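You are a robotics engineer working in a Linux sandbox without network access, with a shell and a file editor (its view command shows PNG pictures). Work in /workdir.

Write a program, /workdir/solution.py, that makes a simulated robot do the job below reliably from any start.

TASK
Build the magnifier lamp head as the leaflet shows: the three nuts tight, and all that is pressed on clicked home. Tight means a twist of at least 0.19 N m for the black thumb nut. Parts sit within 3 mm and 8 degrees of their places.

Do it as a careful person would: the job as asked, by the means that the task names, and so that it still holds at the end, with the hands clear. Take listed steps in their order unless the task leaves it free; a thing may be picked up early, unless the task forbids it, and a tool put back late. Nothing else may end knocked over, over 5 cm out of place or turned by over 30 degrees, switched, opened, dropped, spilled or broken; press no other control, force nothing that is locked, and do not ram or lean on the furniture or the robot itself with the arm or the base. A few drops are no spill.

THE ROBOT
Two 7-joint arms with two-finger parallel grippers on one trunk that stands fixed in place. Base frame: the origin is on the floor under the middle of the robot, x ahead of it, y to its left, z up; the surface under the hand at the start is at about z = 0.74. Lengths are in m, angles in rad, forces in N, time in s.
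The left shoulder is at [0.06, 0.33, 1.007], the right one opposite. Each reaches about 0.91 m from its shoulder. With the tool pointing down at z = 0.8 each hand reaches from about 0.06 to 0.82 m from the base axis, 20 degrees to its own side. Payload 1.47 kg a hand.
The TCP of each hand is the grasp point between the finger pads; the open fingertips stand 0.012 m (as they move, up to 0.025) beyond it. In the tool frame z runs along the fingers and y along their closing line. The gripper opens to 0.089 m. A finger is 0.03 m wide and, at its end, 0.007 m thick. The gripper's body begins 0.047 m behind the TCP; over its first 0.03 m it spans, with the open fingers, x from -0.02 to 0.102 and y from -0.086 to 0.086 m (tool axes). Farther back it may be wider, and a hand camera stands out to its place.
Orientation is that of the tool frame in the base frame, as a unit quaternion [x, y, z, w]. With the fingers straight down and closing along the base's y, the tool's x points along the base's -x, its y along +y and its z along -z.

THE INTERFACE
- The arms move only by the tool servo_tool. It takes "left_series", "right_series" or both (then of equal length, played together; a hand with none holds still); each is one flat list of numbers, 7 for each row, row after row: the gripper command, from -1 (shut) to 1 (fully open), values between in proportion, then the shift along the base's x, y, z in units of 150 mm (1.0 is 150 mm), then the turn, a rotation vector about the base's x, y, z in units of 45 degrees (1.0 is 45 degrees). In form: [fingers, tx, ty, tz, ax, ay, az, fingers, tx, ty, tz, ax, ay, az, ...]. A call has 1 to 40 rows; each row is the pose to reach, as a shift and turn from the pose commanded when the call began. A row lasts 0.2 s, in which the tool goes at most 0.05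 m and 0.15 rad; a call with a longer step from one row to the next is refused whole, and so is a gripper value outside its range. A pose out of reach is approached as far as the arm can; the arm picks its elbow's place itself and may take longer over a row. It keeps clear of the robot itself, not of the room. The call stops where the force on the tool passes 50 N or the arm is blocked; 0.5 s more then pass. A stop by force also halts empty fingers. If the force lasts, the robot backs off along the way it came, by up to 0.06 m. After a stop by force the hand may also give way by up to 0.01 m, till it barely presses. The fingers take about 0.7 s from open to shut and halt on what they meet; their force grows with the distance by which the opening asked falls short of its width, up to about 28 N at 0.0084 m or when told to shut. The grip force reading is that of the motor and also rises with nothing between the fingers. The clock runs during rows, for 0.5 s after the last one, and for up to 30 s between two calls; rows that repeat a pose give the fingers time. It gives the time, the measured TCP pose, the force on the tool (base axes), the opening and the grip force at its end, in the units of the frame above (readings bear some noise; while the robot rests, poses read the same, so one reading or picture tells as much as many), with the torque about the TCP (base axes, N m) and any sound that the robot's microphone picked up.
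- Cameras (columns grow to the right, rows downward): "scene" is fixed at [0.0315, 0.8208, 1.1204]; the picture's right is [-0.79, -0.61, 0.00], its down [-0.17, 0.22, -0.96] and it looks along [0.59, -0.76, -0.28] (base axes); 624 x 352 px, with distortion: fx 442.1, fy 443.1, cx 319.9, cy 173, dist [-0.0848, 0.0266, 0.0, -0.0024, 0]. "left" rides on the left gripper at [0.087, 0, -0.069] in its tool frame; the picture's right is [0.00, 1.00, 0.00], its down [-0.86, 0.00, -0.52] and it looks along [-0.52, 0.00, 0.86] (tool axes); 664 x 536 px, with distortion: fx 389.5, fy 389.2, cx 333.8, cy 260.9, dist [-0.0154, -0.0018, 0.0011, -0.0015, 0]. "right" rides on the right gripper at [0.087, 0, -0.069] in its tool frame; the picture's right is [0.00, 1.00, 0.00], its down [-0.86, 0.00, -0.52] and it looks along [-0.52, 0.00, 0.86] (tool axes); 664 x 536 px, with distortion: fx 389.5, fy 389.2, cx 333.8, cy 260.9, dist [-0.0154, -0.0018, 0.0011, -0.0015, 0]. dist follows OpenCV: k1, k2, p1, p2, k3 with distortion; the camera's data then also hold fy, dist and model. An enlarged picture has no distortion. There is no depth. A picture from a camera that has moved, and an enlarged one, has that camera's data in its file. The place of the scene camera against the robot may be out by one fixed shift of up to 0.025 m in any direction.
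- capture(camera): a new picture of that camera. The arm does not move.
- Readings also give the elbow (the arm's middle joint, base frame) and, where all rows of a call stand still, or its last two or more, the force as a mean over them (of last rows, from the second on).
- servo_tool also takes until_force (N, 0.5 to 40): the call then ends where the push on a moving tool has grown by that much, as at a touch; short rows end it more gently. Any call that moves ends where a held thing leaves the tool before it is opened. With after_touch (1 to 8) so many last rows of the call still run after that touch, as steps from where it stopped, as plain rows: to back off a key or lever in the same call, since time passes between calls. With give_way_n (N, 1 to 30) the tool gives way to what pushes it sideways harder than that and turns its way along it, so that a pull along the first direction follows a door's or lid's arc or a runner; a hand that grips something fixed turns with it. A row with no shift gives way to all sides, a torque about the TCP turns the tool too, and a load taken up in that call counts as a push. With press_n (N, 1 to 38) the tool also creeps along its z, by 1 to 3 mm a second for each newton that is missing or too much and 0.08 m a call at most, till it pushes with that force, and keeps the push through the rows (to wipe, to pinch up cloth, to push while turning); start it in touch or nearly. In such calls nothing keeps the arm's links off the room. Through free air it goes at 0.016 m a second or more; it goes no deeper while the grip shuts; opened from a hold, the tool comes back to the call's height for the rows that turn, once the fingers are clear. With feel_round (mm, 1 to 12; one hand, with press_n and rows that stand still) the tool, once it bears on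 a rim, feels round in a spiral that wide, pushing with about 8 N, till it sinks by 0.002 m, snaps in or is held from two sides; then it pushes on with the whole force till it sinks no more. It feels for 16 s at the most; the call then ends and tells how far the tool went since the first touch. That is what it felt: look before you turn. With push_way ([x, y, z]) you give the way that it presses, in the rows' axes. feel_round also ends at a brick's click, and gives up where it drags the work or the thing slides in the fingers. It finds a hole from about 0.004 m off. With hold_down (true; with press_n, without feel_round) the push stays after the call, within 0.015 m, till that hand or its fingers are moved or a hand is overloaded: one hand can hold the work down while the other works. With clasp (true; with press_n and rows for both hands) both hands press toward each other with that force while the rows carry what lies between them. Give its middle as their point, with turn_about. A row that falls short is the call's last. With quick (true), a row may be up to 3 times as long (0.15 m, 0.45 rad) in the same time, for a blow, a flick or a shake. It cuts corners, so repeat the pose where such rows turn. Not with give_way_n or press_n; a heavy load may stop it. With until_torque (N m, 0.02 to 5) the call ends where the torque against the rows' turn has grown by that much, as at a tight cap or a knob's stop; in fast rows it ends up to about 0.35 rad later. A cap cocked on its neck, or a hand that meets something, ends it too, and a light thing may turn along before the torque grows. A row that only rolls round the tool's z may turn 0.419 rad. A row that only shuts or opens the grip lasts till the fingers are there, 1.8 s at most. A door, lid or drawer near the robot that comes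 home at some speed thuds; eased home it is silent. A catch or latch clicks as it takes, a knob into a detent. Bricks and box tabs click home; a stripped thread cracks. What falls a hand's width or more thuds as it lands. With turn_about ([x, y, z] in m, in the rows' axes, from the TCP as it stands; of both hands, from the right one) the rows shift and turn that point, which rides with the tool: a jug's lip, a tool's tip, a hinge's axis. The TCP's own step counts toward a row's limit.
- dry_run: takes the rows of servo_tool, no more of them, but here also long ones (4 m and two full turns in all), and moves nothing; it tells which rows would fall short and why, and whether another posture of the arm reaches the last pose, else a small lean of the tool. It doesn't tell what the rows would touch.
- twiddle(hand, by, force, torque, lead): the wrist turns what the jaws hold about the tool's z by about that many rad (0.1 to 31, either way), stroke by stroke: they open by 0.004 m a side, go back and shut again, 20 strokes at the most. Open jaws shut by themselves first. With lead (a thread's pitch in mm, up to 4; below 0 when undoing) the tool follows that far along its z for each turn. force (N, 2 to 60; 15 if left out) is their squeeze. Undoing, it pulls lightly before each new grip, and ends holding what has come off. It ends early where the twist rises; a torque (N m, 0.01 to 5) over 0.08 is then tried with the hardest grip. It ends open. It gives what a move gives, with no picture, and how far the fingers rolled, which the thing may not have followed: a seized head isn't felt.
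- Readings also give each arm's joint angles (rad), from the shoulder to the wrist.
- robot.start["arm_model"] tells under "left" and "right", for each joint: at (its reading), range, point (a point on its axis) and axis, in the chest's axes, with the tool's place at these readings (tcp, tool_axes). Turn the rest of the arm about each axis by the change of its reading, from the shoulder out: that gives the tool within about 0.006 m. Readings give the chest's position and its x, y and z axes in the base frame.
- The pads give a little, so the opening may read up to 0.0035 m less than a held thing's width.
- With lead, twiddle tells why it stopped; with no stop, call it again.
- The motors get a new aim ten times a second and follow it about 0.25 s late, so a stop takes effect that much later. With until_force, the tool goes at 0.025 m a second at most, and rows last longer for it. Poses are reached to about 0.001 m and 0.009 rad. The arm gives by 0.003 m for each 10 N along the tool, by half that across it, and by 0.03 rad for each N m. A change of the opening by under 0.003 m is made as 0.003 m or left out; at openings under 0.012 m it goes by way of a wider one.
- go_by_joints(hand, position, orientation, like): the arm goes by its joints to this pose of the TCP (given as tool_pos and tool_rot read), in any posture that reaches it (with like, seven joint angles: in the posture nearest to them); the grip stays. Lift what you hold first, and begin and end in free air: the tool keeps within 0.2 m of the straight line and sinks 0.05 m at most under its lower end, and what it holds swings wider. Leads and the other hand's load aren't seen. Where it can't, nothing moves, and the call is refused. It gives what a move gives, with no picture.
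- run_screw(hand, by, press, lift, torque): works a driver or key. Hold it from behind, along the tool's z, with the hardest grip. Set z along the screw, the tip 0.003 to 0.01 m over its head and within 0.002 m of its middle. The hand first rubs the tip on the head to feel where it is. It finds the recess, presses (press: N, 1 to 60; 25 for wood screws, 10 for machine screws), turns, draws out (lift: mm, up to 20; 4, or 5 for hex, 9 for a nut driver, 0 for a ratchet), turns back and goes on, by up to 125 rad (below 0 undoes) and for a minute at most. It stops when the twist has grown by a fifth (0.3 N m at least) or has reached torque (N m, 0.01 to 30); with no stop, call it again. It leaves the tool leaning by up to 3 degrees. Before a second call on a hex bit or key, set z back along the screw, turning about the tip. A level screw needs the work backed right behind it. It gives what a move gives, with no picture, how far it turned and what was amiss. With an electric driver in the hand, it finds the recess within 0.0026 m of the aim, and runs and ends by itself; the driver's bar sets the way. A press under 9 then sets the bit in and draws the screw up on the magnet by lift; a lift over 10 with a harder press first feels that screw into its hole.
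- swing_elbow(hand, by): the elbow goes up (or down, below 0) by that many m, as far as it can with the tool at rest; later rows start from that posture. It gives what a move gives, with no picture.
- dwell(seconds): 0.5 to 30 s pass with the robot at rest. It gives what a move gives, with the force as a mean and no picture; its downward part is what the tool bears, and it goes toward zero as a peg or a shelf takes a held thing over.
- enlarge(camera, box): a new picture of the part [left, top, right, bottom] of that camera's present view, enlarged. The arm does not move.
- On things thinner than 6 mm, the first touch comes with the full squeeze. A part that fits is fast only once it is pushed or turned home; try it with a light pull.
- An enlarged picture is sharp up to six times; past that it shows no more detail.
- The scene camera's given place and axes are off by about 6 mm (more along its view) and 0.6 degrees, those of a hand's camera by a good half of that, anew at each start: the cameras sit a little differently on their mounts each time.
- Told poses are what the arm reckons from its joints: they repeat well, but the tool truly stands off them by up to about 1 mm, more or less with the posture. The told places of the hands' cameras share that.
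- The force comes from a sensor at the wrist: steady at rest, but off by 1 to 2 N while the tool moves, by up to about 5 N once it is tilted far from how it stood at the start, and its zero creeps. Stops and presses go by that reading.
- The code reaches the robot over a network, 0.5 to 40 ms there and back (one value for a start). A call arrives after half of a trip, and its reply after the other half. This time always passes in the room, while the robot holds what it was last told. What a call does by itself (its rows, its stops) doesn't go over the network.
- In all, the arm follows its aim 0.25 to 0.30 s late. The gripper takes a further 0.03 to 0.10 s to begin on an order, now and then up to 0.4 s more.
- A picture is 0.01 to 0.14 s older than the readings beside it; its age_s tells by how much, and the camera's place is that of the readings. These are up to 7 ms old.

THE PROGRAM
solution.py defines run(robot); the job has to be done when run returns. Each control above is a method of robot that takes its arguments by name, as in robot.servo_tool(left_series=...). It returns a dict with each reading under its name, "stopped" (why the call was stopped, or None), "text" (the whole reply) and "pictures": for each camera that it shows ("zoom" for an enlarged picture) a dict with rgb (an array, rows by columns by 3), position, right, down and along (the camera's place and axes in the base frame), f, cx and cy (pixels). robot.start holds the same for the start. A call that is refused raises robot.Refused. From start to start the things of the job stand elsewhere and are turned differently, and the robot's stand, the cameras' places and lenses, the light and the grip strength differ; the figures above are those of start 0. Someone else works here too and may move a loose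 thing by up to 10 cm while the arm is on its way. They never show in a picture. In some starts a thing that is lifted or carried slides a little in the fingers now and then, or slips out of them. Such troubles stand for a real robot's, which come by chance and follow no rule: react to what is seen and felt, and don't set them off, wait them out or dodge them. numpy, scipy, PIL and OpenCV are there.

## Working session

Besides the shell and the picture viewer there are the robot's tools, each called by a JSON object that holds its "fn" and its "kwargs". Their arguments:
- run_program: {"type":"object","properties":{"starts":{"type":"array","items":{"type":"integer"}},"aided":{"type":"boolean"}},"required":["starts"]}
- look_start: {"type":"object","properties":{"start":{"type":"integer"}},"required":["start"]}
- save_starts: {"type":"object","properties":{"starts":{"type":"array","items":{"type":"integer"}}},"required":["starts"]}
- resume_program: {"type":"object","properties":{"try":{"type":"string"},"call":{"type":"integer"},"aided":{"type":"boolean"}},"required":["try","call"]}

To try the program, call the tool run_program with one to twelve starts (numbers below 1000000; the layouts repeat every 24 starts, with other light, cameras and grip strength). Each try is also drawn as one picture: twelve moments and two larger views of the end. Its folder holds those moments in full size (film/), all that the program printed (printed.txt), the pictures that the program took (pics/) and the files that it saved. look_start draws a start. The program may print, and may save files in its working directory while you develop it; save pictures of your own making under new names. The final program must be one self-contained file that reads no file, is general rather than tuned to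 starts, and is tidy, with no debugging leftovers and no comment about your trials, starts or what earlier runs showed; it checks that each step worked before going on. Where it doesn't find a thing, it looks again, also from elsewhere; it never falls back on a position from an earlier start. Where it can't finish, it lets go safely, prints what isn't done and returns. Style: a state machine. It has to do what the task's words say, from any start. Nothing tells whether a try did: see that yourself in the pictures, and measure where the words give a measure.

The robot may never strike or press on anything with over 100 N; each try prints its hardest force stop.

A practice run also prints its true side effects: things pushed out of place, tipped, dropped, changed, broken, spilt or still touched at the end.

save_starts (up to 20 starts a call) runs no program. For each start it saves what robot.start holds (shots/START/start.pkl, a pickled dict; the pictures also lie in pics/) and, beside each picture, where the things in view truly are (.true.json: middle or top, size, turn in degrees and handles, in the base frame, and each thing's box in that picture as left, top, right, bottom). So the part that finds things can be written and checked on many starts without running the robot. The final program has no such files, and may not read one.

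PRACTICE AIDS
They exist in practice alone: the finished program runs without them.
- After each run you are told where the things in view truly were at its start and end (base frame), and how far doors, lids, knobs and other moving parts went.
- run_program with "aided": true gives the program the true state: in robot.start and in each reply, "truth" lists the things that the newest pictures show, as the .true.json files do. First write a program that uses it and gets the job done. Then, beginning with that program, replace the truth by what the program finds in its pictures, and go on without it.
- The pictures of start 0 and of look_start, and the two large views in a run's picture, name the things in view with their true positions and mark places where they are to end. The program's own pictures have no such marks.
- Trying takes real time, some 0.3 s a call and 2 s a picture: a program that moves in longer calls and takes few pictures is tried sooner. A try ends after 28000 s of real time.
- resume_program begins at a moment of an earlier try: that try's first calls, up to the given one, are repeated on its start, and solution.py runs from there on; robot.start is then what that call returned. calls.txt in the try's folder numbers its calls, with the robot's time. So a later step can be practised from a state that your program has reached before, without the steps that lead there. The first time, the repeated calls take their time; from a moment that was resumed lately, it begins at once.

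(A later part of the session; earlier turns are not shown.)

```bash
cd /workdir; cat src/b_parts.py src/e_bench.py
```

```text
# ---------------------------------------------------------------------------------------------
# The parts, in mm.  Each stands on its own origin; the housing's neck points along its x.
# ---------------------------------------------------------------------------------------------

STUDS = [60 * heading(angle * DEG)[:2] for angle in (0, 120, 240)]
SOCKETS = [84 * heading(angle * DEG)[:2] for angle in (30, 150, 270, 330, 90, 210)]
DRIVER_BAY, FUSE_BAY, HOOD_SEAT = (131.3, 0), (163.2, 0), (143.4, 0)

HOUSING = Shape(
    [Tube(38.8, 101.1, 0, 8), Tube(97.8, 101.1, 0, 27.9), Tube(46.6, 49, 0, 19.8),
     Block((98, -29, 0), (183, 29, 7.8)), Block((183, -14, 0), (207, 14, 20)),
     *walls(DRIVER_BAY, 13.5, 16.5, 2.4, 14), *walls(FUSE_BAY, 5.4, 9.4, 2.4, 14),
     *(Tube(0, 2.3, 0, 17, (x, y)) for x in (112.1, 174.7) for y in (-18.4, 18.4)),
     *(Tube(9.4, 11.9, 0, 14.5, at) for at in SOCKETS),
     *(Tube(0, 5.9, 0, 28.6, at) for at in STUDS), *(Tube(0, 3, 0, 46, at) for at in STUDS)],
    [circle(101.1, 27.9, count=90), circle(97.8, 27.9, count=90), circle(97.8, 8, count=45),
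     circle(38.8, 7.8, count=30), circle(49, 19.9, count=30),
     *(circle(r, z, at, count) for at in SOCKETS
       for r, z, count in ((11.9, 14.5, 12), (11.9, 8, 16), (9.4, 8, 16), (3.1, 8.1, 10))),
     *(segment((102, y, 7), (183, y, 7), 14) for y in (-28.9, 28.9)),
     *(rectangle(x + wall, y + wall, z, at, 6) for wall, z in ((0, 8), (2.4, 8), (2.4, 14))
       for x, y, at in ((13.5, 16.5, DRIVER_BAY), (5.4, 9.4, FUSE_BAY)))])
HOODED_HOUSING = Shape(HOUSING.solids, [HOUSING.edges, rectangle(37.4, 24.5, 34.6, HOOD_SEAT, 16)])


@dataclass(frozen=True)
class Paint:
    """A colour: hue and its spread in degrees, and ranges of saturation and of brightness.

    A brightness of 1 is that of the picture as a whole.
    """
    hue: float = 0.0
    spread: float = 181.0
    saturation: tuple = (0.0, 1.0)
    brightness: tuple = (0.0, np.inf)


BLACK = Paint(saturation=(0, 0.3), brightness=(0, 0.6))
PALE = Paint(saturation=(0, 0.25), brightness=(0.7, np.inf))
MAT_BLUE = Paint(213, 20, (0.25, 1))
MAT_RGB = np.array([76.0, 96.0, 121.0])


@dataclass
class Hold:
    """Where two fingers can take a part: between contacts that lie a width apart along an axis."""
    axis: np.ndarray
    width: float
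    contacts: np.ndarray


@dataclass(frozen=True)
class Round:
    """The body of a part that is taken across its diameter or by its ends."""
    radius: float
    bottom: float
    top: float

    def holds(self, up):
        line = np.linspace(self.bottom, self.top, 12)[:, None] * UP * MM
        spins = azimuth(up) + (np.arange(12) * 15 if abs(up[2]) > 0.99 else np.array([90, 70, 110])) * DEG
        end = circle(0.4 * self.radius, self.top / 2, count=12)[:, :3]
        return [*(Hold(heading(spin), 2 * self.radius * MM, line) for spin in spins),
                Hold(UP, self.top * MM, end)]

    def reach(self, corner):
        """The middle between the fingers when the tool's x points along the part's x."""
        return 2 * self.radius * MM, np.array([corner[0], 0, corner[1]]) * MM


@dataclass(frozen=True)
class Box:
    """The body of a part that is taken by two opposite faces."""
    size: tuple

    def holds(self, up):
        size = np.multiply(self.size, MM)
        grid = np.array(list(itertools.product(np.linspace(-0.4, 0.4, 5), repeat=3))) * size
        return [Hold(axis, size[i], grid[grid[:, i] == 0] + UP * size / 2)
                for i, axis in enumerate(np.eye(3))]

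    def reach(self, corner):
        return self.size[1] * MM, np.array([corner[0], 0, corner[1]]) * MM


@dataclass(frozen=True)
class Ring:
    """The wall of a part that is pinched: the pads touch it as if it were this thick."""
    radius: float
    thickness: float
    bottom: float
    top: float

    def holds(self, up):
        patch = np.array([(self.radius, y, z) for y in (-12, 0, 12)
                          for z in np.linspace(self.bottom, self.top, 6)]) * MM
        return [Hold(heading(spin), self.thickness * MM, level(yaw=spin) @ patch)
                for spin in np.arange(24) * 15 * DEG]

    def reach(self, corner):
        return self.thickness * MM, np.array([corner[0], self.radius, corner[1]]) * MM


class Fixing(enum.Enum):
    LAID = enum.auto()
    SCREWED = enum.auto()
    PRESSED = enum.auto()
    PRESSED_BY_BOTH = enum.auto()


@dataclass(frozen=True, eq=False)
class Kind:
    """A kind of part.

    symmetry: how many turns about its z look and fit alike; 0 for a round part.
    grips: ways to hold it while it is put in, as the tool's pitch in degrees and the x and z
    of the fingertips' low corner on the part.
    straddle: the opening of the fingers while they press on its top.
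    """
    name: str
    shape: Shape
    paint: Paint
    body: object
    symmetry: int
    grips: tuple
    fixing: Fixing
    straddle: float = 0.0
    letting_go: float = 6 * MM

    @property
    def small(self):
        return self.shape.radius < 0.03

    @property
    def tilt_allowed(self):
        return (8 if self.small else 3) * DEG


def bulb(name, paint):
    shape = Shape([Tube(0, 9, 0, 18.1)], [circle(6, 18.1, count=24)],
                  lathed((7.8, 0), (9, 1.2), (9, 17.05), (7.95, 18.1), (3, 18.5)))
    grips = (0, -10.5, 9), (0, -21.5, 9), (10, -21, 8), (20, -15, 8)
    return Kind(name, shape, paint, Round(9, 1.2, 17.5), 0, grips, Fixing.PRESSED)


CUSHION = Kind(
    "cushion ring",
    Shape([Tube(39.4, 45.1, 0, 9)], [circle(39.4, 9), circle(39.4, 0)],
          lathed((43.8, 0), (45.08, 1.3), (45.08, 8), (44.1, 9))),
    BLACK, Ring(40.5, 7.6, 0, 9), 0, ((0, -16, 3.3),), Fixing.LAID)
LENS = Kind(
    "magnifier lens",
    Shape([Tube(40.3, 45.07, 0, 15), Tube(0, 45, 0, 4)], [circle(40.3, 15), circle(45.07, 15)],
          lathed((45.07, 1.5), (45.07, 15))),
    PALE, Ring(41, 6.7, 4, 15), 0, ((0, -16, 8),), Fixing.LAID)
CLAMP = Kind(
    "clamp ring",
    Shape([Tube(40.35, 44.05, 0, 12.5), Tube(40.35, 48.8, 0, 2.4),
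           *(Tube(3.55, 9.35, 0, 2.4, at) for at in STUDS)],
          [circle(40.35, 12.5), circle(44.05, 12.5), circle(40.35, 0),
           *(circle(3.55, 2.4, at, 16) for at in STUDS),
           *(circle(9.35, 2.4, at, 12, (angle - 80, angle + 80))
             for at, angle in zip(STUDS, (0, 120, 240)))]),
    Paint(178, 16, (0.35, 1)), Ring(40.6, 5.6, 2.4, 12.5), 3, ((0, -16, 5),), Fixing.LAID)
NUT = Kind(
    "thumb nut",
    Shape([Tube(0, 12.33, 4.1, 14), Tube(0, 7.33, 0, 4.2)],
          [circle(3.23, 14, count=12), circle(7.33, 0, count=16), circle(12.33, 14, count=24),
           circle(12.33, 4.1, count=24)],
          lathed((7.33, 0), (12.33, 4.1), (12.33, 14))),
    BLACK, Round(12.2, 4.1, 14), 0, ((0, -16, 7),), Fixing.SCREWED)
YELLOW_BULB = bulb("yellow bulb unit", Paint(49, 11, (0.35, 1)))
PURPLE_BULB = bulb("purple bulb unit", Paint(265, 22, (0.2, 1)))
FUSE = Kind(
    "fuse",
    Shape([Block((-5.05, -9, 0), (5.05, 9, 19))],
          [circle(1.5, 19, (0, y), 10) for y in (-5, 5)], rounded_box(10.1, 18, 19, 1.2)),
    Paint(-6, 17, (0.3, 1)), Box((10.1, 18, 19)), 2,
    ((0, -16, 10), (15, -9, 9.5), (25, -8, 9), (35, -7, 8.5)), Fixing.PRESSED)
DRIVER = Kind(
    "lamp driver",
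    Shape([Block((-13.05, -16, 0), (13.05, 16, 21.2))],
          [segment((-8, y + side, 21.2), (8, y + side, 21.2), 4)
           for y in (-9, -3, 3, 9) for side in (-1.1, 1.1)], rounded_box(26.1, 32, 21.2, 1.4)),
    Paint(123, 27, (0.22, 1)), Box((26.1, 32, 21.2)), 2,
    ((0, -16, 11), (15, -11, 9), (25, -10, 8.5)), Fixing.PRESSED)
HOOD = Kind(
    "neck hood",
    Shape([Block((-37.4, -24.5, 0), (37.4, 24.5, 26)), Tube(0, 2.4, 0, 36.4)],
          [rectangle(37.4, 24.5, 26, count=12), rectangle(37.4, 24.5, 0, count=8)]),
    PALE, Box((74.8, 49, 26)), 2, ((0, -16, 12), (15, -14, 9), (25, -12, 7), (35, -10, 6)),
    Fixing.PRESSED, straddle=18 * MM)
KNOB = Kind(
    "dimmer knob",
    Shape([Tube(0, 9, 0, 15.4), Tube(0, 10.64, 0, 13.8)],
          [circle(9, 15.4, count=12), circle(10.64, 13.8, count=24), circle(2.6, 0, count=16)],
          lathed((10.9, 0), (10.64, 13.8), (9, 15.4))),
    Paint(22, 8, (0.6, 1)), Round(10.7, 0.5, 14), 0,
    ((0, -16, 5), (15, -9, 3), (25, -7, 2.5), (35, -6, 2)), Fixing.PRESSED)
DIFFUSER = Kind(
    "diffuser ring",
    Shape([Tube(76, 79, 6, 19), Tube(76, 105, 6, 9), Tube(102, 105, 0, 9)],
          [circle(76, 19, count=72), circle(76, 6, count=72)],
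          lathed((105, 0), (105, 7.8), (104, 9))),
    PALE, Ring(76.8, 4.2, 9, 19), 0, ((0, -16, 11.5),), Fixing.PRESSED_BY_BOTH)


@dataclass(frozen=True, eq=False)
class Seat:
    """A part's place in the housing.

    Its foot first meets something at the height mouth, has surely gone in below the height
    entered, and ends at the height home.
    """
    kind: Kind
    at: tuple
    mouth: float
    entered: float
    home: float

    @property
    def clear_at(self):
        """The height down to which the fingers have to be able to bring it."""
        return self.home if self.kind.fixing is Fixing.PRESSED else self.entered

    def pose(self, height=None):
        return Pose(np.array([*self.at, self.home if height is None else height]) * MM)


LEAFLET = [Seat(CUSHION, (0, 0), 19.8, 18, 8), Seat(LENS, (0, 0), 19.8, 18.6, 17),
           Seat(CLAMP, (0, 0), 46, 36, 32), *(Seat(NUT, at, 46, 43, 34.8) for at in STUDS),
           *(Seat(YELLOW_BULB, at, 16, 14.7, 8) for at in SOCKETS[:3]),
           *(Seat(PURPLE_BULB, at, 16, 14.7, 8) for at in SOCKETS[3:]),
           Seat(FUSE, FUSE_BAY, 14, 11.5, 8), Seat(DRIVER, DRIVER_BAY, 14, 11.5, 8),
           Seat(HOOD, HOOD_SEAT, 30, 15, 8.6), Seat(KNOB, HOOD_SEAT, 44.4, 42, 36),
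           Seat(DIFFUSER, (0, 0), 28, 26, 22)]
KINDS = list(dict.fromkeys(seat.kind for seat in LEAFLET))


# ---------------------------------------------------------------------------------------------
# What is known of the bench
# ---------------------------------------------------------------------------------------------

@dataclass(eq=False)
class Thing:
    """A loose part.  Until it has been seen from near by, only its middle may be known."""
    kind: Kind
    pose: Pose
    known: bool = True

    @property
    def middle(self):
        return self.pose @ self.kind.shape.middle

    def obstacle(self):
        if self.known:
            return self.kind.shape, self.pose
        radius = self.kind.shape.radius / MM
        return Shape([Tube(0, radius + 1, -10, 1.6 * radius)]), self.pose.at_height(MAT_Z)


class Bench:
    """The mat, the leaflet behind it, the housing with what sits in it, and the loose parts."""

    def __init__(self, housing):
        self.housing = housing
        self.seated = {}
        self.things = []
        self.phantoms = []
        self.mat = self.leaflet = self.table = None

    def cover(self):
        """The shapes and poses of the parts that sit in the housing."""
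        return [(seat.kind.shape, self.housing @ pose) for seat, pose in self.seated.items()]

    def scenery(self):
        return [(HOUSING, self.housing), *self.cover()]

    def obstacles(self, but=None):
        """All that is in the way; mere patches of colour in the housing are likely its own."""
        return [self.leaflet, *self.scenery(),
                *(thing.obstacle() for thing in self.things if thing is not but
                  and (thing.known or not self.in_housing(thing.middle)))]

    def in_housing(self, points):
        x, y, _ = np.moveaxis(self.housing.inverse() @ points / MM, -1, 0)
        return (np.hypot(x, y) < 105) | ((abs(x - 140) < 45) & (abs(y) < 31))

    def above_ground(self, points):
        shape, pose = self.mat
        return np.minimum(points[..., 2] - TABLE_Z, shape.distance(pose.inverse() @ points))

    def room(self, points, but=None, enough=0.01):
        """How far each point is from the nearest obstacle, up to what is enough."""
        room = np.full(len(points), enough)
        for shape, pose in self.obstacles(but):
            near = np.linalg.norm(points - pose @ shape.middle, axis=1) < shape.radius + enough
            if near.any():
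                room[near] = np.minimum(room[near], shape.distance(pose.inverse() @ points[near]))
        return room

    def clearance(self, points, but=None):
        """The least distance from the obstacles; below 0 also for points that graze the ground."""
        if self.above_ground(points).min() < 1 * MM:
            return -1 * MM
        return self.room(points, but).min()

    def wrist_clearance(self, middles):
        table = self.table.distance(self.mat[1].inverse() @ middles)
        return min(table.min(), self.room(middles, enough=0.1).min()) - WRIST_RADIUS

    def free_spots(self, thing):
        """Places on the mat with room for the thing, and how much room there is to spare."""
        (shape, pose), radius = self.mat, thing.kind.shape.radius
        half = shape.solids[0].high[:2] - min(radius + 0.01, 0.07)
        grid = itertools.product(*(np.linspace(-h, h, int(h / 0.01)) for h in half), [4 * MM])
        spots = pose @ np.array(list(grid))
        spare = self.room(spots, thing, radius + 0.045) - radius
        free = (spare > (0.022 if thing.kind.small else 0.004)) & (
            np.linalg.norm(spots - self.housing.p, axis=1) > 0.1)
        return spots[free] - 4 * MM * UP, spare[free]

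    def misfit(self, pose, seat):
        """How far a part at this pose is beside its seat, how high it is in mm, and its tilt."""
        inside = self.housing.inverse() @ pose
        return apart(inside.p, seat.pose().p), inside.p[2] / MM, inside.tilt

    def sits_in(self, thing, seat):
        beside, height, tilt = self.misfit(thing.pose, seat)
        return beside < 2.5 * MM and height < seat.entered and tilt < seat.kind.tilt_allowed

    def find_mat(self, views):
        chart = Chart(self.housing.p[:2] - (0.3, 0.55), self.housing.p[:2] + (0.35, 0.55))
        blue = chart.blend(views, MAT_Z, [view.painted(MAT_BLUE) for view in views]) > 0.5
        blue = cv2.morphologyEx(blue.astype(np.uint8), cv2.MORPH_OPEN, np.ones((7, 7)))
        borders = cv2.findContours(blue, cv2.RETR_EXTERNAL, cv2.CHAIN_APPROX_NONE)[0]
        borders = [border for border in borders if cv2.contourArea(border) * chart.CELL ** 2 > 0.01]
        if not borders:
            raise Trouble("the mat is not in sight")
        cells = np.concatenate(borders)[:, 0]
        axes = level(yaw=wrap(cv2.minAreaRect(cells)[2] * DEG, np.pi / 2))
        points = (chart.points(MAT_Z)[cells[:, 1], cells[:, 0]] @ axes.R)[:, :2]
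        low, high = (np.array([np.median(row[abs(row - end(row)) < 7 * MM]) for row in points.T])
                     for end in (np.min, np.max))
        self.lay_out(axes @ Pose((*(low + high) / 2, MAT_Z)), *((high - low) / 2 / MM + 2))

    def lay_out(self, pose, x, y):
        """Notes the mat, and what the arms keep out of: the leaflet and the neighbours' places."""
        self.mat = Shape([Block((-x, -y, -20), (x, y, 0))]), pose
        self.table = Shape([Block((-x - 60, -y - 50, -100), (x + 300, y + 50, 0)),
                            *(Block((-x - 100, side * (y + 50), -100), (x + 300, side * 1000, 70))
                              for side in (1, -1))])
        self.leaflet = (Shape([Block((0, -240, -150), (300, 240, 0))]),
                        pose @ Pose((x * MM + 0.02, 0, TABLE_Z - MAT_Z), turn((0, -52 * DEG, 0))))

    def chart(self):
        shape, pose = self.mat
        half = shape.solids[0].high[:2] + 0.12
        return Chart(pose.p[:2] - half, pose.p[:2] + half)

    def on_table(self, points):
        """Which points are over the table, and not behind the leaflet's foot."""
        shape, pose = self.mat
        x, y, _ = np.moveaxis(pose.inverse() @ points, -1, 0)
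        half_x, half_y, _ = shape.solids[0].high
        back = half_x + np.where(abs(y) < 0.24, 0.02, 0.07)
        return (-half_x - 0.026 < x) & (x < back) & (abs(y) < half_y + 0.06)

    def find_small(self, views, kind):
        """Small patches of the kind's colour, the likeliest first."""
        chart = self.chart()
        inside = self.in_housing(chart.points(MAT_Z))
        z = MAT_Z + np.where(inside, 19, 5) * MM
        score = chart.blend(views, z, [view.painted(kind.paint) for view in views])
        score = cv2.GaussianBlur(score, (0, 0), 5 * MM / chart.CELL)
        score = cv2.morphologyEx(score, cv2.MORPH_TOPHAT,
                                 cv2.getStructuringElement(cv2.MORPH_ELLIPSE, (41, 41)))
        score = score * self.on_table(chart.points(MAT_Z))
        score[inside] *= 0.5 if kind.paint is BLACK else 0.9
        places = [np.append(place, z[index]) for place, index in chart.peaks(score, 0.2, 0.02, 16)]
        alike = [(shape, pose) for shape, pose in self.obstacles() if shape in
                 [other.shape for other in KINDS if other.paint == kind.paint]]
        return [Thing(kind, Pose(place - kind.shape.middle), known=False) for place in places
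                if all(shape.distance(pose.inverse() @ np.append(place[:2], pose.p[2] + 5 * MM))
                       > 8 * MM for shape, pose in alike)]

    def find_large(self, views, kind):
        def allowed(pose):
            return self.on_table(pose.p) and apart(pose.p, self.housing.p) > 0.02

        result = recognise_large(views, kind, self.chart(), self.scenery(), 0.3, allowed)
        return [Thing(kind, result.pose)] if result and result.share > 0.3 else []

    def take_stock(self, views, kinds):
        """Lists the loose parts of these kinds."""
        self.things = []
        for kind in sorted(kinds, key=lambda kind: kind.small):
            self.things += (self.find_small if kind.small else self.find_large)(views, kind)

    def has_twin(self, thing, middle):
        """Whether the part at this place is on the list already."""
        return any(other is not thing and other.kind is thing.kind and other.known
                   and apart(other.middle, middle) < 5 * MM for other in self.things)

    def unknown_neighbours(self, thing):
        """The things that may be in the way of the fingers at this one."""
        return [other for other in self.things if not other.known
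                and apart(other.middle, thing.middle) < 0.042 and not self.in_housing(other.middle)]

    def doubts(self, thing):
        """How often such a thing has been looked for there in vain."""
        return sum(other.kind is thing.kind and apart(other.middle, thing.middle) < 0.012
                   for other in self.phantoms)

    def in_seat(self, views, seat):
        """Fits of the seat's part, at the heights at which it may sit or hang in the seat."""
        kind, cover = seat.kind, self.scenery()
        heights = np.arange(seat.home, seat.mouth + 2, 3)
        fits = [fit(views, kind.shape, self.housing @ seat.pose(height), (2, 2, 3, 4, 4, 3),
                    (3, 2, 1.5, 1, 0.8, 0.7), cover) for height in heights]
        return [result for result in fits if paint_share(views, kind, result.pose) > 0.5]

    def recognise(self, views, thing, seat=None):
        """The thing's pose in pictures from near by, or None if it is not there."""
        kind, cover = thing.kind, self.scenery()
        fits = self.in_seat(views, seat) if seat else []
        if thing.known and not seat:
            fits.append(fit(views, kind.shape, thing.pose, (5, 5, 5, 6, 6, 8),
                            (4, 3, 2, 1.5, 1, 0.8, 0.7), cover))
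        if kind.small:
            fits.append(recognise_small(views, kind, thing.middle, cover))
        elif not fits or best_of(fits).share < 0.75:
            span = kind.shape.radius + 0.04
            chart = Chart(thing.middle[:2] - span, thing.middle[:2] + span)
            fits.append(recognise_large(views, kind, chart, cover, 0.6))
        best = best_of(filter(None, fits))
        return best.pose if best and best.share > 0.6 and best.matched > 50 else None

    def refit(self, views, held=()):
        """Corrects the housing's pose if it is near the known one; tells whether that was so."""
        hooded = any(seat.kind is HOOD for seat in self.seated)
        for wide in ((), (8, 6, 5, 4)):
            result = fit(views, HOODED_HOUSING if hooded else HOUSING, self.housing,
                         (5, 5, 1.5, 0.2, 0.2, 5), (*wide, 3, 2, 1.5, 1, 0.8, 0.8),
                         [*self.cover(), *held])
            if result.share > 0.62 and result.matched > 30:
                self.housing = level(result.pose.p, result.pose.yaw)
                return True
        return False

    def locate(self, views, held=()):
        """Brings the housing's pose up to date from pictures taken over it."""
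        if not self.refit(views, held):
            result = find_housing(views, self.housing, self.cover(), radius=0.12)
            if result is None:
                raise Trouble("the housing is not in sight")
            self.housing = level(result.pose.p, result.pose.yaw)
```

```bash
cd /workdir; cat src/f_plans.py
```

```text
# ---------------------------------------------------------------------------------------------
# The choice of grasps
# ---------------------------------------------------------------------------------------------

SPINS = np.arange(24) * 15 * DEG
PICK_PITCHES = np.array([-10, -5, 0, 5, 12, 22, 35, 48]) * DEG
PITCH_RANGE = -12 * DEG, 72 * DEG
TOPPLE_LIMIT = 24 * DEG
NUT_WIDTH = 24 * MM
STROKE = 64 * DEG
TOOL_BODY = Shape([Block((-20, -50, -77), (20, 50, -47)), Block((-32, -50, -120), (35, 50, -77)),
                   Block((60, -25, -95), (105, 25, -47)), Block((-57, -25, -120), (-31, 25, -78)),
                   *(Tube(0, 48, z - 30, z) for z in range(-120, -300, -30))])


@functools.lru_cache(maxsize=None)
def tool_points(*gaps):
    """Points all over the tool, with its fingers at each of these openings."""
    return np.concatenate([TOOL_BODY.skin(16 * MM),
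                           *(block.skin(max(4 * MM, (block.high - block.low).min() / 2))
                             for gap in gaps for block in fingers(gap).solids)])


def fingertips(width, play):
    """Points round the ends of the fingers while they close on this width."""
    return np.array([(x * MM, side * (gap / 2 + out * MM), tip_length(gap) - back * MM)
                     for side in (1, -1) for gap, out in ((width, 0), (width + play, 7))
                     for x in range(-16, 17, 8) for back in (0, 12)])


def tool_at(corner, pitch, gap):
    """The tool's pose with the low corner of its fingertips at this point."""
    R = attitude(0.0, pitch)
    return Pose(corner - R @ (-16 * MM, 0, tip_length(gap)), R)


@dataclass
class Plan:
    """How an arm takes a thing, and what then.

    It goes to its seat with this spin, or else is set down where the finishers can take it.
    """
    arm: Arm
    thing: Thing
    grasp: Pose
    width: float
    opening: float
    merit: float
    spin: float = None
    release_pitch: float = 0.0
    finishers: list = None

    @property
    def pick(self):
        """The tool's pose at the thing; it leans a little where the arm is too short otherwise."""
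        tool = self.thing.pose @ self.grasp
        lean = np.clip((7 * MM - self.arm.slack(tool)) / WRIST_BEHIND, 0, 5 * DEG)
        if self.thing.kind.small or not lean:
            return tool
        tip = tool @ (UP * tip_length(self.width))
        R = turn(np.cross(heading(azimuth(self.arm.wrist(tool))), UP) * lean)
        return Pose(tip + R @ (tool.p - tip), R @ tool.R)


def shortlist(plans):
    """The best few plans of each arm, best first."""
    tried = collections.Counter()
    for plan in sorted(plans, key=lambda plan: -plan.merit):
        tried[plan.arm] += 1
        if tried[plan.arm] <= 6:
            yield plan


class Planner:
    def __init__(self, bench, arms):
        self.bench, self.arms = bench, arms
        self.balked = set()

    def rate(self, arm, tool, gaps, but=None, least=1 * MM):
        """From 0 to 2 for a pose in reach and clear of things, else minus infinity."""
        comfort = arm.comfort(tool)
        if comfort < 0:
            return -np.inf
        twists = arm.twist_at(tool) + DEG * np.array([-30, 0, 30])
        if tool.R[2, 2] > -0.75 and self.bench.wrist_clearance(
                np.array([arm.wrist_joint(tool, twist) for twist in twists])) < 0:
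            return -np.inf
        clearance = self.bench.clearance(tool @ tool_points(*gaps), but)
        return comfort + min(clearance / (5 * MM), 1) if clearance >= least else -np.inf

    def at_seat(self, seat, spin, grasp, height):
        return self.bench.housing @ seat.pose(height) @ level(yaw=spin) @ grasp

    def at_nut(self, seat, flip, swing=0.0):
        """The tool's pose round a nut, outward of it so that the fingers swing past the collar."""
        grasp = Pose((10 * MM, 0, tip_length(NUT_WIDTH)), attitude(flip))
        return self.at_seat(seat, azimuth(seat.at) + swing, grasp, seat.home + 6.7)

    def seatings(self, arm, seat, thing):
        """For each of the kind's grips: its grasp, its width, and its rating at each spin."""
        kind = seat.kind
        for pitch, *corner in kind.grips:
            width, point = kind.body.reach(corner)
            grasp = tool_at(point, pitch * DEG, width)
            spins = SPINS[::12] if kind.symmetry == 2 else SPINS
            ratings = {spin: self.rate(arm, self.at_seat(seat, spin, grasp, seat.clear_at),
                                       (width, width + kind.letting_go), thing) - pitch / 50
                       for spin in spins}
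            yield grasp, width, {spin: r for spin, r in ratings.items() if r > -np.inf}

    def to_seat(self, thing, seat, favourite):
        """The best plan that takes an upright thing straight to its seat, if there is one."""
        kind, plans, self.balked = thing.kind, [], set()
        if thing.pose.tilt > (6 if kind.small else 40) * DEG:
            return None
        for arm in self.arms:
            for grasp, width, seatings in self.seatings(arm, seat, thing):
                spins = SPINS[::12] if kind.symmetry == 2 else SPINS
                for spin in spins if seatings else ():
                    plan = Plan(arm, thing, level(yaw=spin) @ grasp, width, width + 11 * MM, 0.0)
                    pick = plan.pick
                    rating = self.rate(arm, pick, (width, plan.opening), thing, 1.5 * MM)
                    options = [
                        (there - 0.25 * abs(arm.twist_at(pick) - arm.twist_at(
                            self.at_seat(seat, other, grasp, seat.entered))), other - spin)
                        for other, there in seatings.items() if rating > -np.inf
                        if not kind.symmetry or abs(wrap((other - spin) * kind.symmetry)) < 0.01]
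                    if options:
                        there, plan.spin = max(options)
                        plan.merit = rating + there + arm.slack(pick) + 0.7 * (arm is favourite)
                        plans.append(plan)
        self.balked = {plan.arm for plan in plans}
        return next((plan for plan in shortlist(plans) if plan.arm.can_reach(
            [plan.pick, self.at_seat(seat, plan.spin, plan.grasp, seat.entered)])), None)

    def loose_grasps(self, thing, play):
        """Families of grasps from which the thing can be set down again.

        Gives for each whether the thing then stands, and its plans without an arm, best first.
        """
        shape, up = thing.kind.shape, thing.pose.R[2]
        aside, deep = (grid.ravel() * MM for grid in
                       np.meshgrid(np.arange(-17.5, 18, 2.5), np.arange(-4, 14, 1.0)))
        shifts = np.column_stack([aside, 0 * aside, deep])
        bands = 10 * np.round(aside / (7.5 * MM)) + np.round(deep / (6 * MM))
        holds = [hold for hold in thing.kind.body.holds(up) if abs(hold.axis @ up) < 0.4]
        for hold, sign, pitch in itertools.product(holds, (1, -1), PICK_PITCHES):
            y = sign * hold.axis
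            down = np.cross(y, np.cross(y, up))
            z = turn(y * pitch) @ down / np.linalg.norm(down)
            tip = UP * tip_length(hold.width)
            R = np.transpose([np.cross(y, z), y, z])
            base = Pose(hold.contacts.mean(axis=0) - R @ tip, R)
            inside = base.inverse() @ hold.contacts - tip - shifts[:, None]
            touching = (abs(inside[..., 0]) < 15 * MM) & (inside[..., 2] < -2 * MM)
            cover = touching.mean(axis=1)
            depth = -(inside[..., 2] * touching).sum(axis=1) / np.maximum(touching.sum(axis=1), 1)
            ends = thing.pose @ base @ (fingertips(hold.width, play) + shifts[:, None])
            room = np.where(cover > 0.15, self.bench.above_ground(ends).min(axis=1) - 0.8 * MM, 0)
            if thing.kind.small:
                near = self.bench.room(ends[room > 0].reshape(-1, 3), thing)
                room[room > 0] = np.minimum(room[room > 0], near.reshape(-1, ends.shape[1]).min(1))
            merits = (np.minimum(cover / 0.6, 1) + np.minimum(depth / (12 * MM), 0.5)
                      + np.minimum(room / (7 * MM), 0.3) - abs(aside) / 0.05 - abs(pitch) / 1.75)
            for quarters in (0, 1, -1) if abs(y[2]) < 0.5 else (None,):
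                wanted = pitch if quarters is None else wrap(pitch_of(R) - quarters * np.pi / 2)
                release = np.clip(wanted, *PITCH_RANGE)
                upward = attitude(0.0, release)[2]
                foot = (base.inverse() @ shape.points @ upward).min() - shifts @ upward
                lowest = (tool_points(hold.width) @ upward).min()
                usable = np.flatnonzero((room > 1 * MM) & (lowest - foot > 2 * MM))
                if abs(wanted - release) < TOPPLE_LIMIT and len(usable):
                    order = usable[np.argsort(-merits[usable])]
                    firsts = order[np.sort(np.unique(bands[order], return_index=True)[1])]
                    yield quarters == 0, [
                        Plan(None, thing, base @ Pose(shifts[i]), hold.width, hold.width + play,
                             merits[i] - 2 * abs(wanted - release), release_pitch=release)
                        for i in firsts]

    def feasible(self, arm, family):
        """Those plans of a family that the arm can carry out."""
        for plan in (replace(plan, arm=arm) for plan in family):
            least = 0.15 * (plan.opening - plan.width)
            plan.merit += self.rate(arm, plan.pick, (plan.width, plan.opening), plan.thing, least) / 2
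            if plan.merit > -np.inf:
                yield plan

    def to_rest(self, thing, seat):
        """The best plan that sets the thing down where and how it is easier to take."""
        finishers = [arm for arm in self.arms
                     if any(ratings for *_, ratings in self.seatings(arm, seat, thing))]
        if not finishers:
            raise Trouble(f"no hand can get to the seat of the {thing.kind.name}")
        finishers = [arm for arm in finishers if arm not in self.balked] or finishers
        for play in (10 * MM, 4.5 * MM):
            families = sorted(self.loose_grasps(thing, play), key=lambda pair: -pair[1][0].merit)
            for stands in (True, False):
                plans = []
                for (upright, family), arm in itertools.product(families, self.arms):
                    if upright == stands and len(plans) < 60:
                        plans += itertools.islice(self.feasible(arm, family), 2)
                for plan in shortlist(plans):
                    plan.finishers, pick = finishers, [plan.pick]
                    if plan.arm.can_reach(pick) and next(self.rests(plan, pick), None):
                        return plan
        return None

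    def rests(self, plan, before=()):
        """Poses of the tool that set the thing on a free spot within the finishers' reach."""
        arm, thing, shape = plan.arm, plan.thing, plan.thing.kind.shape
        spots, spare = self.bench.free_spots(thing)
        stretch = np.min([np.linalg.norm((spots - other.shoulder)[:, :2], axis=1)
                          for other in plan.finishers], axis=0)
        cost = (np.linalg.norm(spots - thing.middle, axis=1) - 5 * spare
                + 5 * np.maximum(stretch - 0.62, 0) + 5 * np.maximum(0.3 - stretch, 0))
        twist, asked, choices = arm.twist_at(plan.pick), 0, []
        for index in np.argsort(cost)[:150]:
            if any(apart(spots[index], other) < 0.03 for other in choices):
                continue
            choices.append(spots[index])
            options = []
            for yaw in SPINS:
                tool = Pose(R=attitude(yaw, plan.release_pitch))
                held = tool @ plan.grasp.inverse()
                tool.p = (spots[index] - (held @ shape.middle) * (1, 1, 0)
                          - UP * (held @ shape.points)[:, 2].min())
                outward = heading(azimuth(spots[index] - arm.shoulder))
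                rating = self.rate(arm, tool, (plan.width, plan.opening), thing, 4 * MM)
                options.append((rating - 0.15 * abs(arm.twist_at(tool) - twist)
                                + 0.7 * held.R[:, 2] @ outward, yaw, tool))
            for rating, _, tool in sorted(options, reverse=True)[:9:4]:
                if rating > 0.5:
                    if arm.can_reach([*before, tool]):
                        yield tool
                    asked += 1
            if asked > 8:
                return

    def drags(self, thing):
        """Short ways along which the thing can slide, first those toward room and easy reach."""
        bench, shape, options = self.bench, thing.kind.shape, []
        halo = np.concatenate([circle(shape.radius / MM + out, z, count=16)[:, :3]
                               for out in (0, 6, 12) for z in (-3, 8)]) + thing.middle

        def leeway(drag):
            points = thing.pose @ shape.points + drag
            return min(bench.room(points, thing).min(), bench.above_ground(points).min(), 0)

        least = leeway(0) - 2 * MM
        for angle in SPINS:
            for drag in np.arange(5, 45, 5)[:, None] * MM * heading(angle):
                if leeway(drag) < least or not bench.on_table(thing.middle + drag - (0.01, 0, 0)):
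                    break
                stretch = min(apart(thing.middle + drag, arm.shoulder) for arm in self.arms)
                options.append((np.mean(bench.room(halo + drag, thing) > 0) + np.linalg.norm(drag)
                                - 2 * abs(stretch - 0.5), len(options), drag))
        return [drag for *_, drag in sorted(options, reverse=True)]

    def for_nudge(self, thing):
        """An arm, its pose with shut fingertips on the thing's top, and a way to drag it."""
        points = thing.pose @ thing.kind.shape.points
        top = points[points[:, 2] > points[:, 2].max() - 1 * MM].mean(axis=0)
        options = []
        for arm, twist, x, y in itertools.product(self.arms, SPINS, (0, 8, 15), (0, -6, 6)):
            tool = arm.vantage(top, twist, tip_length(0.0)) @ Pose((x * MM, y * MM, 0))
            rating = self.rate(arm, tool, (0.0,), thing) - x / 20 - abs(y) / 10
            if rating > -np.inf:
                options.append((rating, len(options), arm, tool))
        for drag, (*_, arm, tool) in itertools.product(self.drags(thing)[:40],
                                                       sorted(options, reverse=True)[:20]):
            if all(self.rate(arm, tool.shifted(part * drag), (0.0,), thing) > -np.inf
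                   for part in (1, 0.5)) and arm.can_reach([tool]):
                return arm, tool, drag
        raise Trouble(f"no hand can take or move the {thing.kind.name}")

    def for_press(self, thing, seat, arms):
        """An arm, and its pose with the fingertips on the seated part's top."""
        kind, options = seat.kind, []
        top = UP * kind.shape.solids[0].lid()[0, 2]
        for arm, pitch, spin in itertools.product(arms, (0, 12, 24, 36), SPINS):
            corner = top - (0 if pitch else 16 * MM, 0, 0)
            tool = self.at_seat(seat, spin, tool_at(corner, pitch * DEG, kind.straddle), seat.home)
            rating = self.rate(arm, tool, (kind.straddle,), thing, 2 * MM)
            options.append((rating - pitch / 30 - 0.1 * abs(arm.twist_at(tool) - arm.twist)
                            + 0.5 * (arm is arms[0]), len(options), arm, tool))
        for rating, _, arm, tool in sorted(options, reverse=True)[:8]:
            if rating > -np.inf and arm.can_reach([tool]):
                return arm, tool
        raise Trouble(f"no hand can press the {kind.name} home")

    def for_drawing_near(self):
        """A small shift of the housing that lets a hand stand upright over each stud.

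        It leaves room for the fingers at the loose parts, as far as that can be.
        """
        studs = [self.at_nut(seat, 0.0).p for seat in LEAFLET if seat.kind is NUT]
        others = [thing.obstacle() for thing in self.bench.things
                  if not self.bench.in_housing(thing.middle)]
        options = []
        for length, angle in itertools.product(np.arange(0, 42, 2) * MM, SPINS):
            shift = length * heading(angle)
            slack = min(max(arm.slack(Pose(stud + shift, attitude(0.0))) for arm in self.arms)
                        for stud in studs)
            if slack > (12 * MM if length else 8 * MM):
                if not length:
                    return None
                skin = self.bench.housing.shifted(shift) @ HOUSING.skin(0.015)
                rooms = [shape.distance(pose.inverse() @ skin).min() for shape, pose in others]
                crowding = sum(max(20 * MM - room, 0) + 3 * max(4 * MM - room, 0) for room in rooms)
                options.append((length + 2 * crowding, angle, shift))
        if not options:
            raise Trouble("the housing is out of reach")
        return min(options)[2]
```

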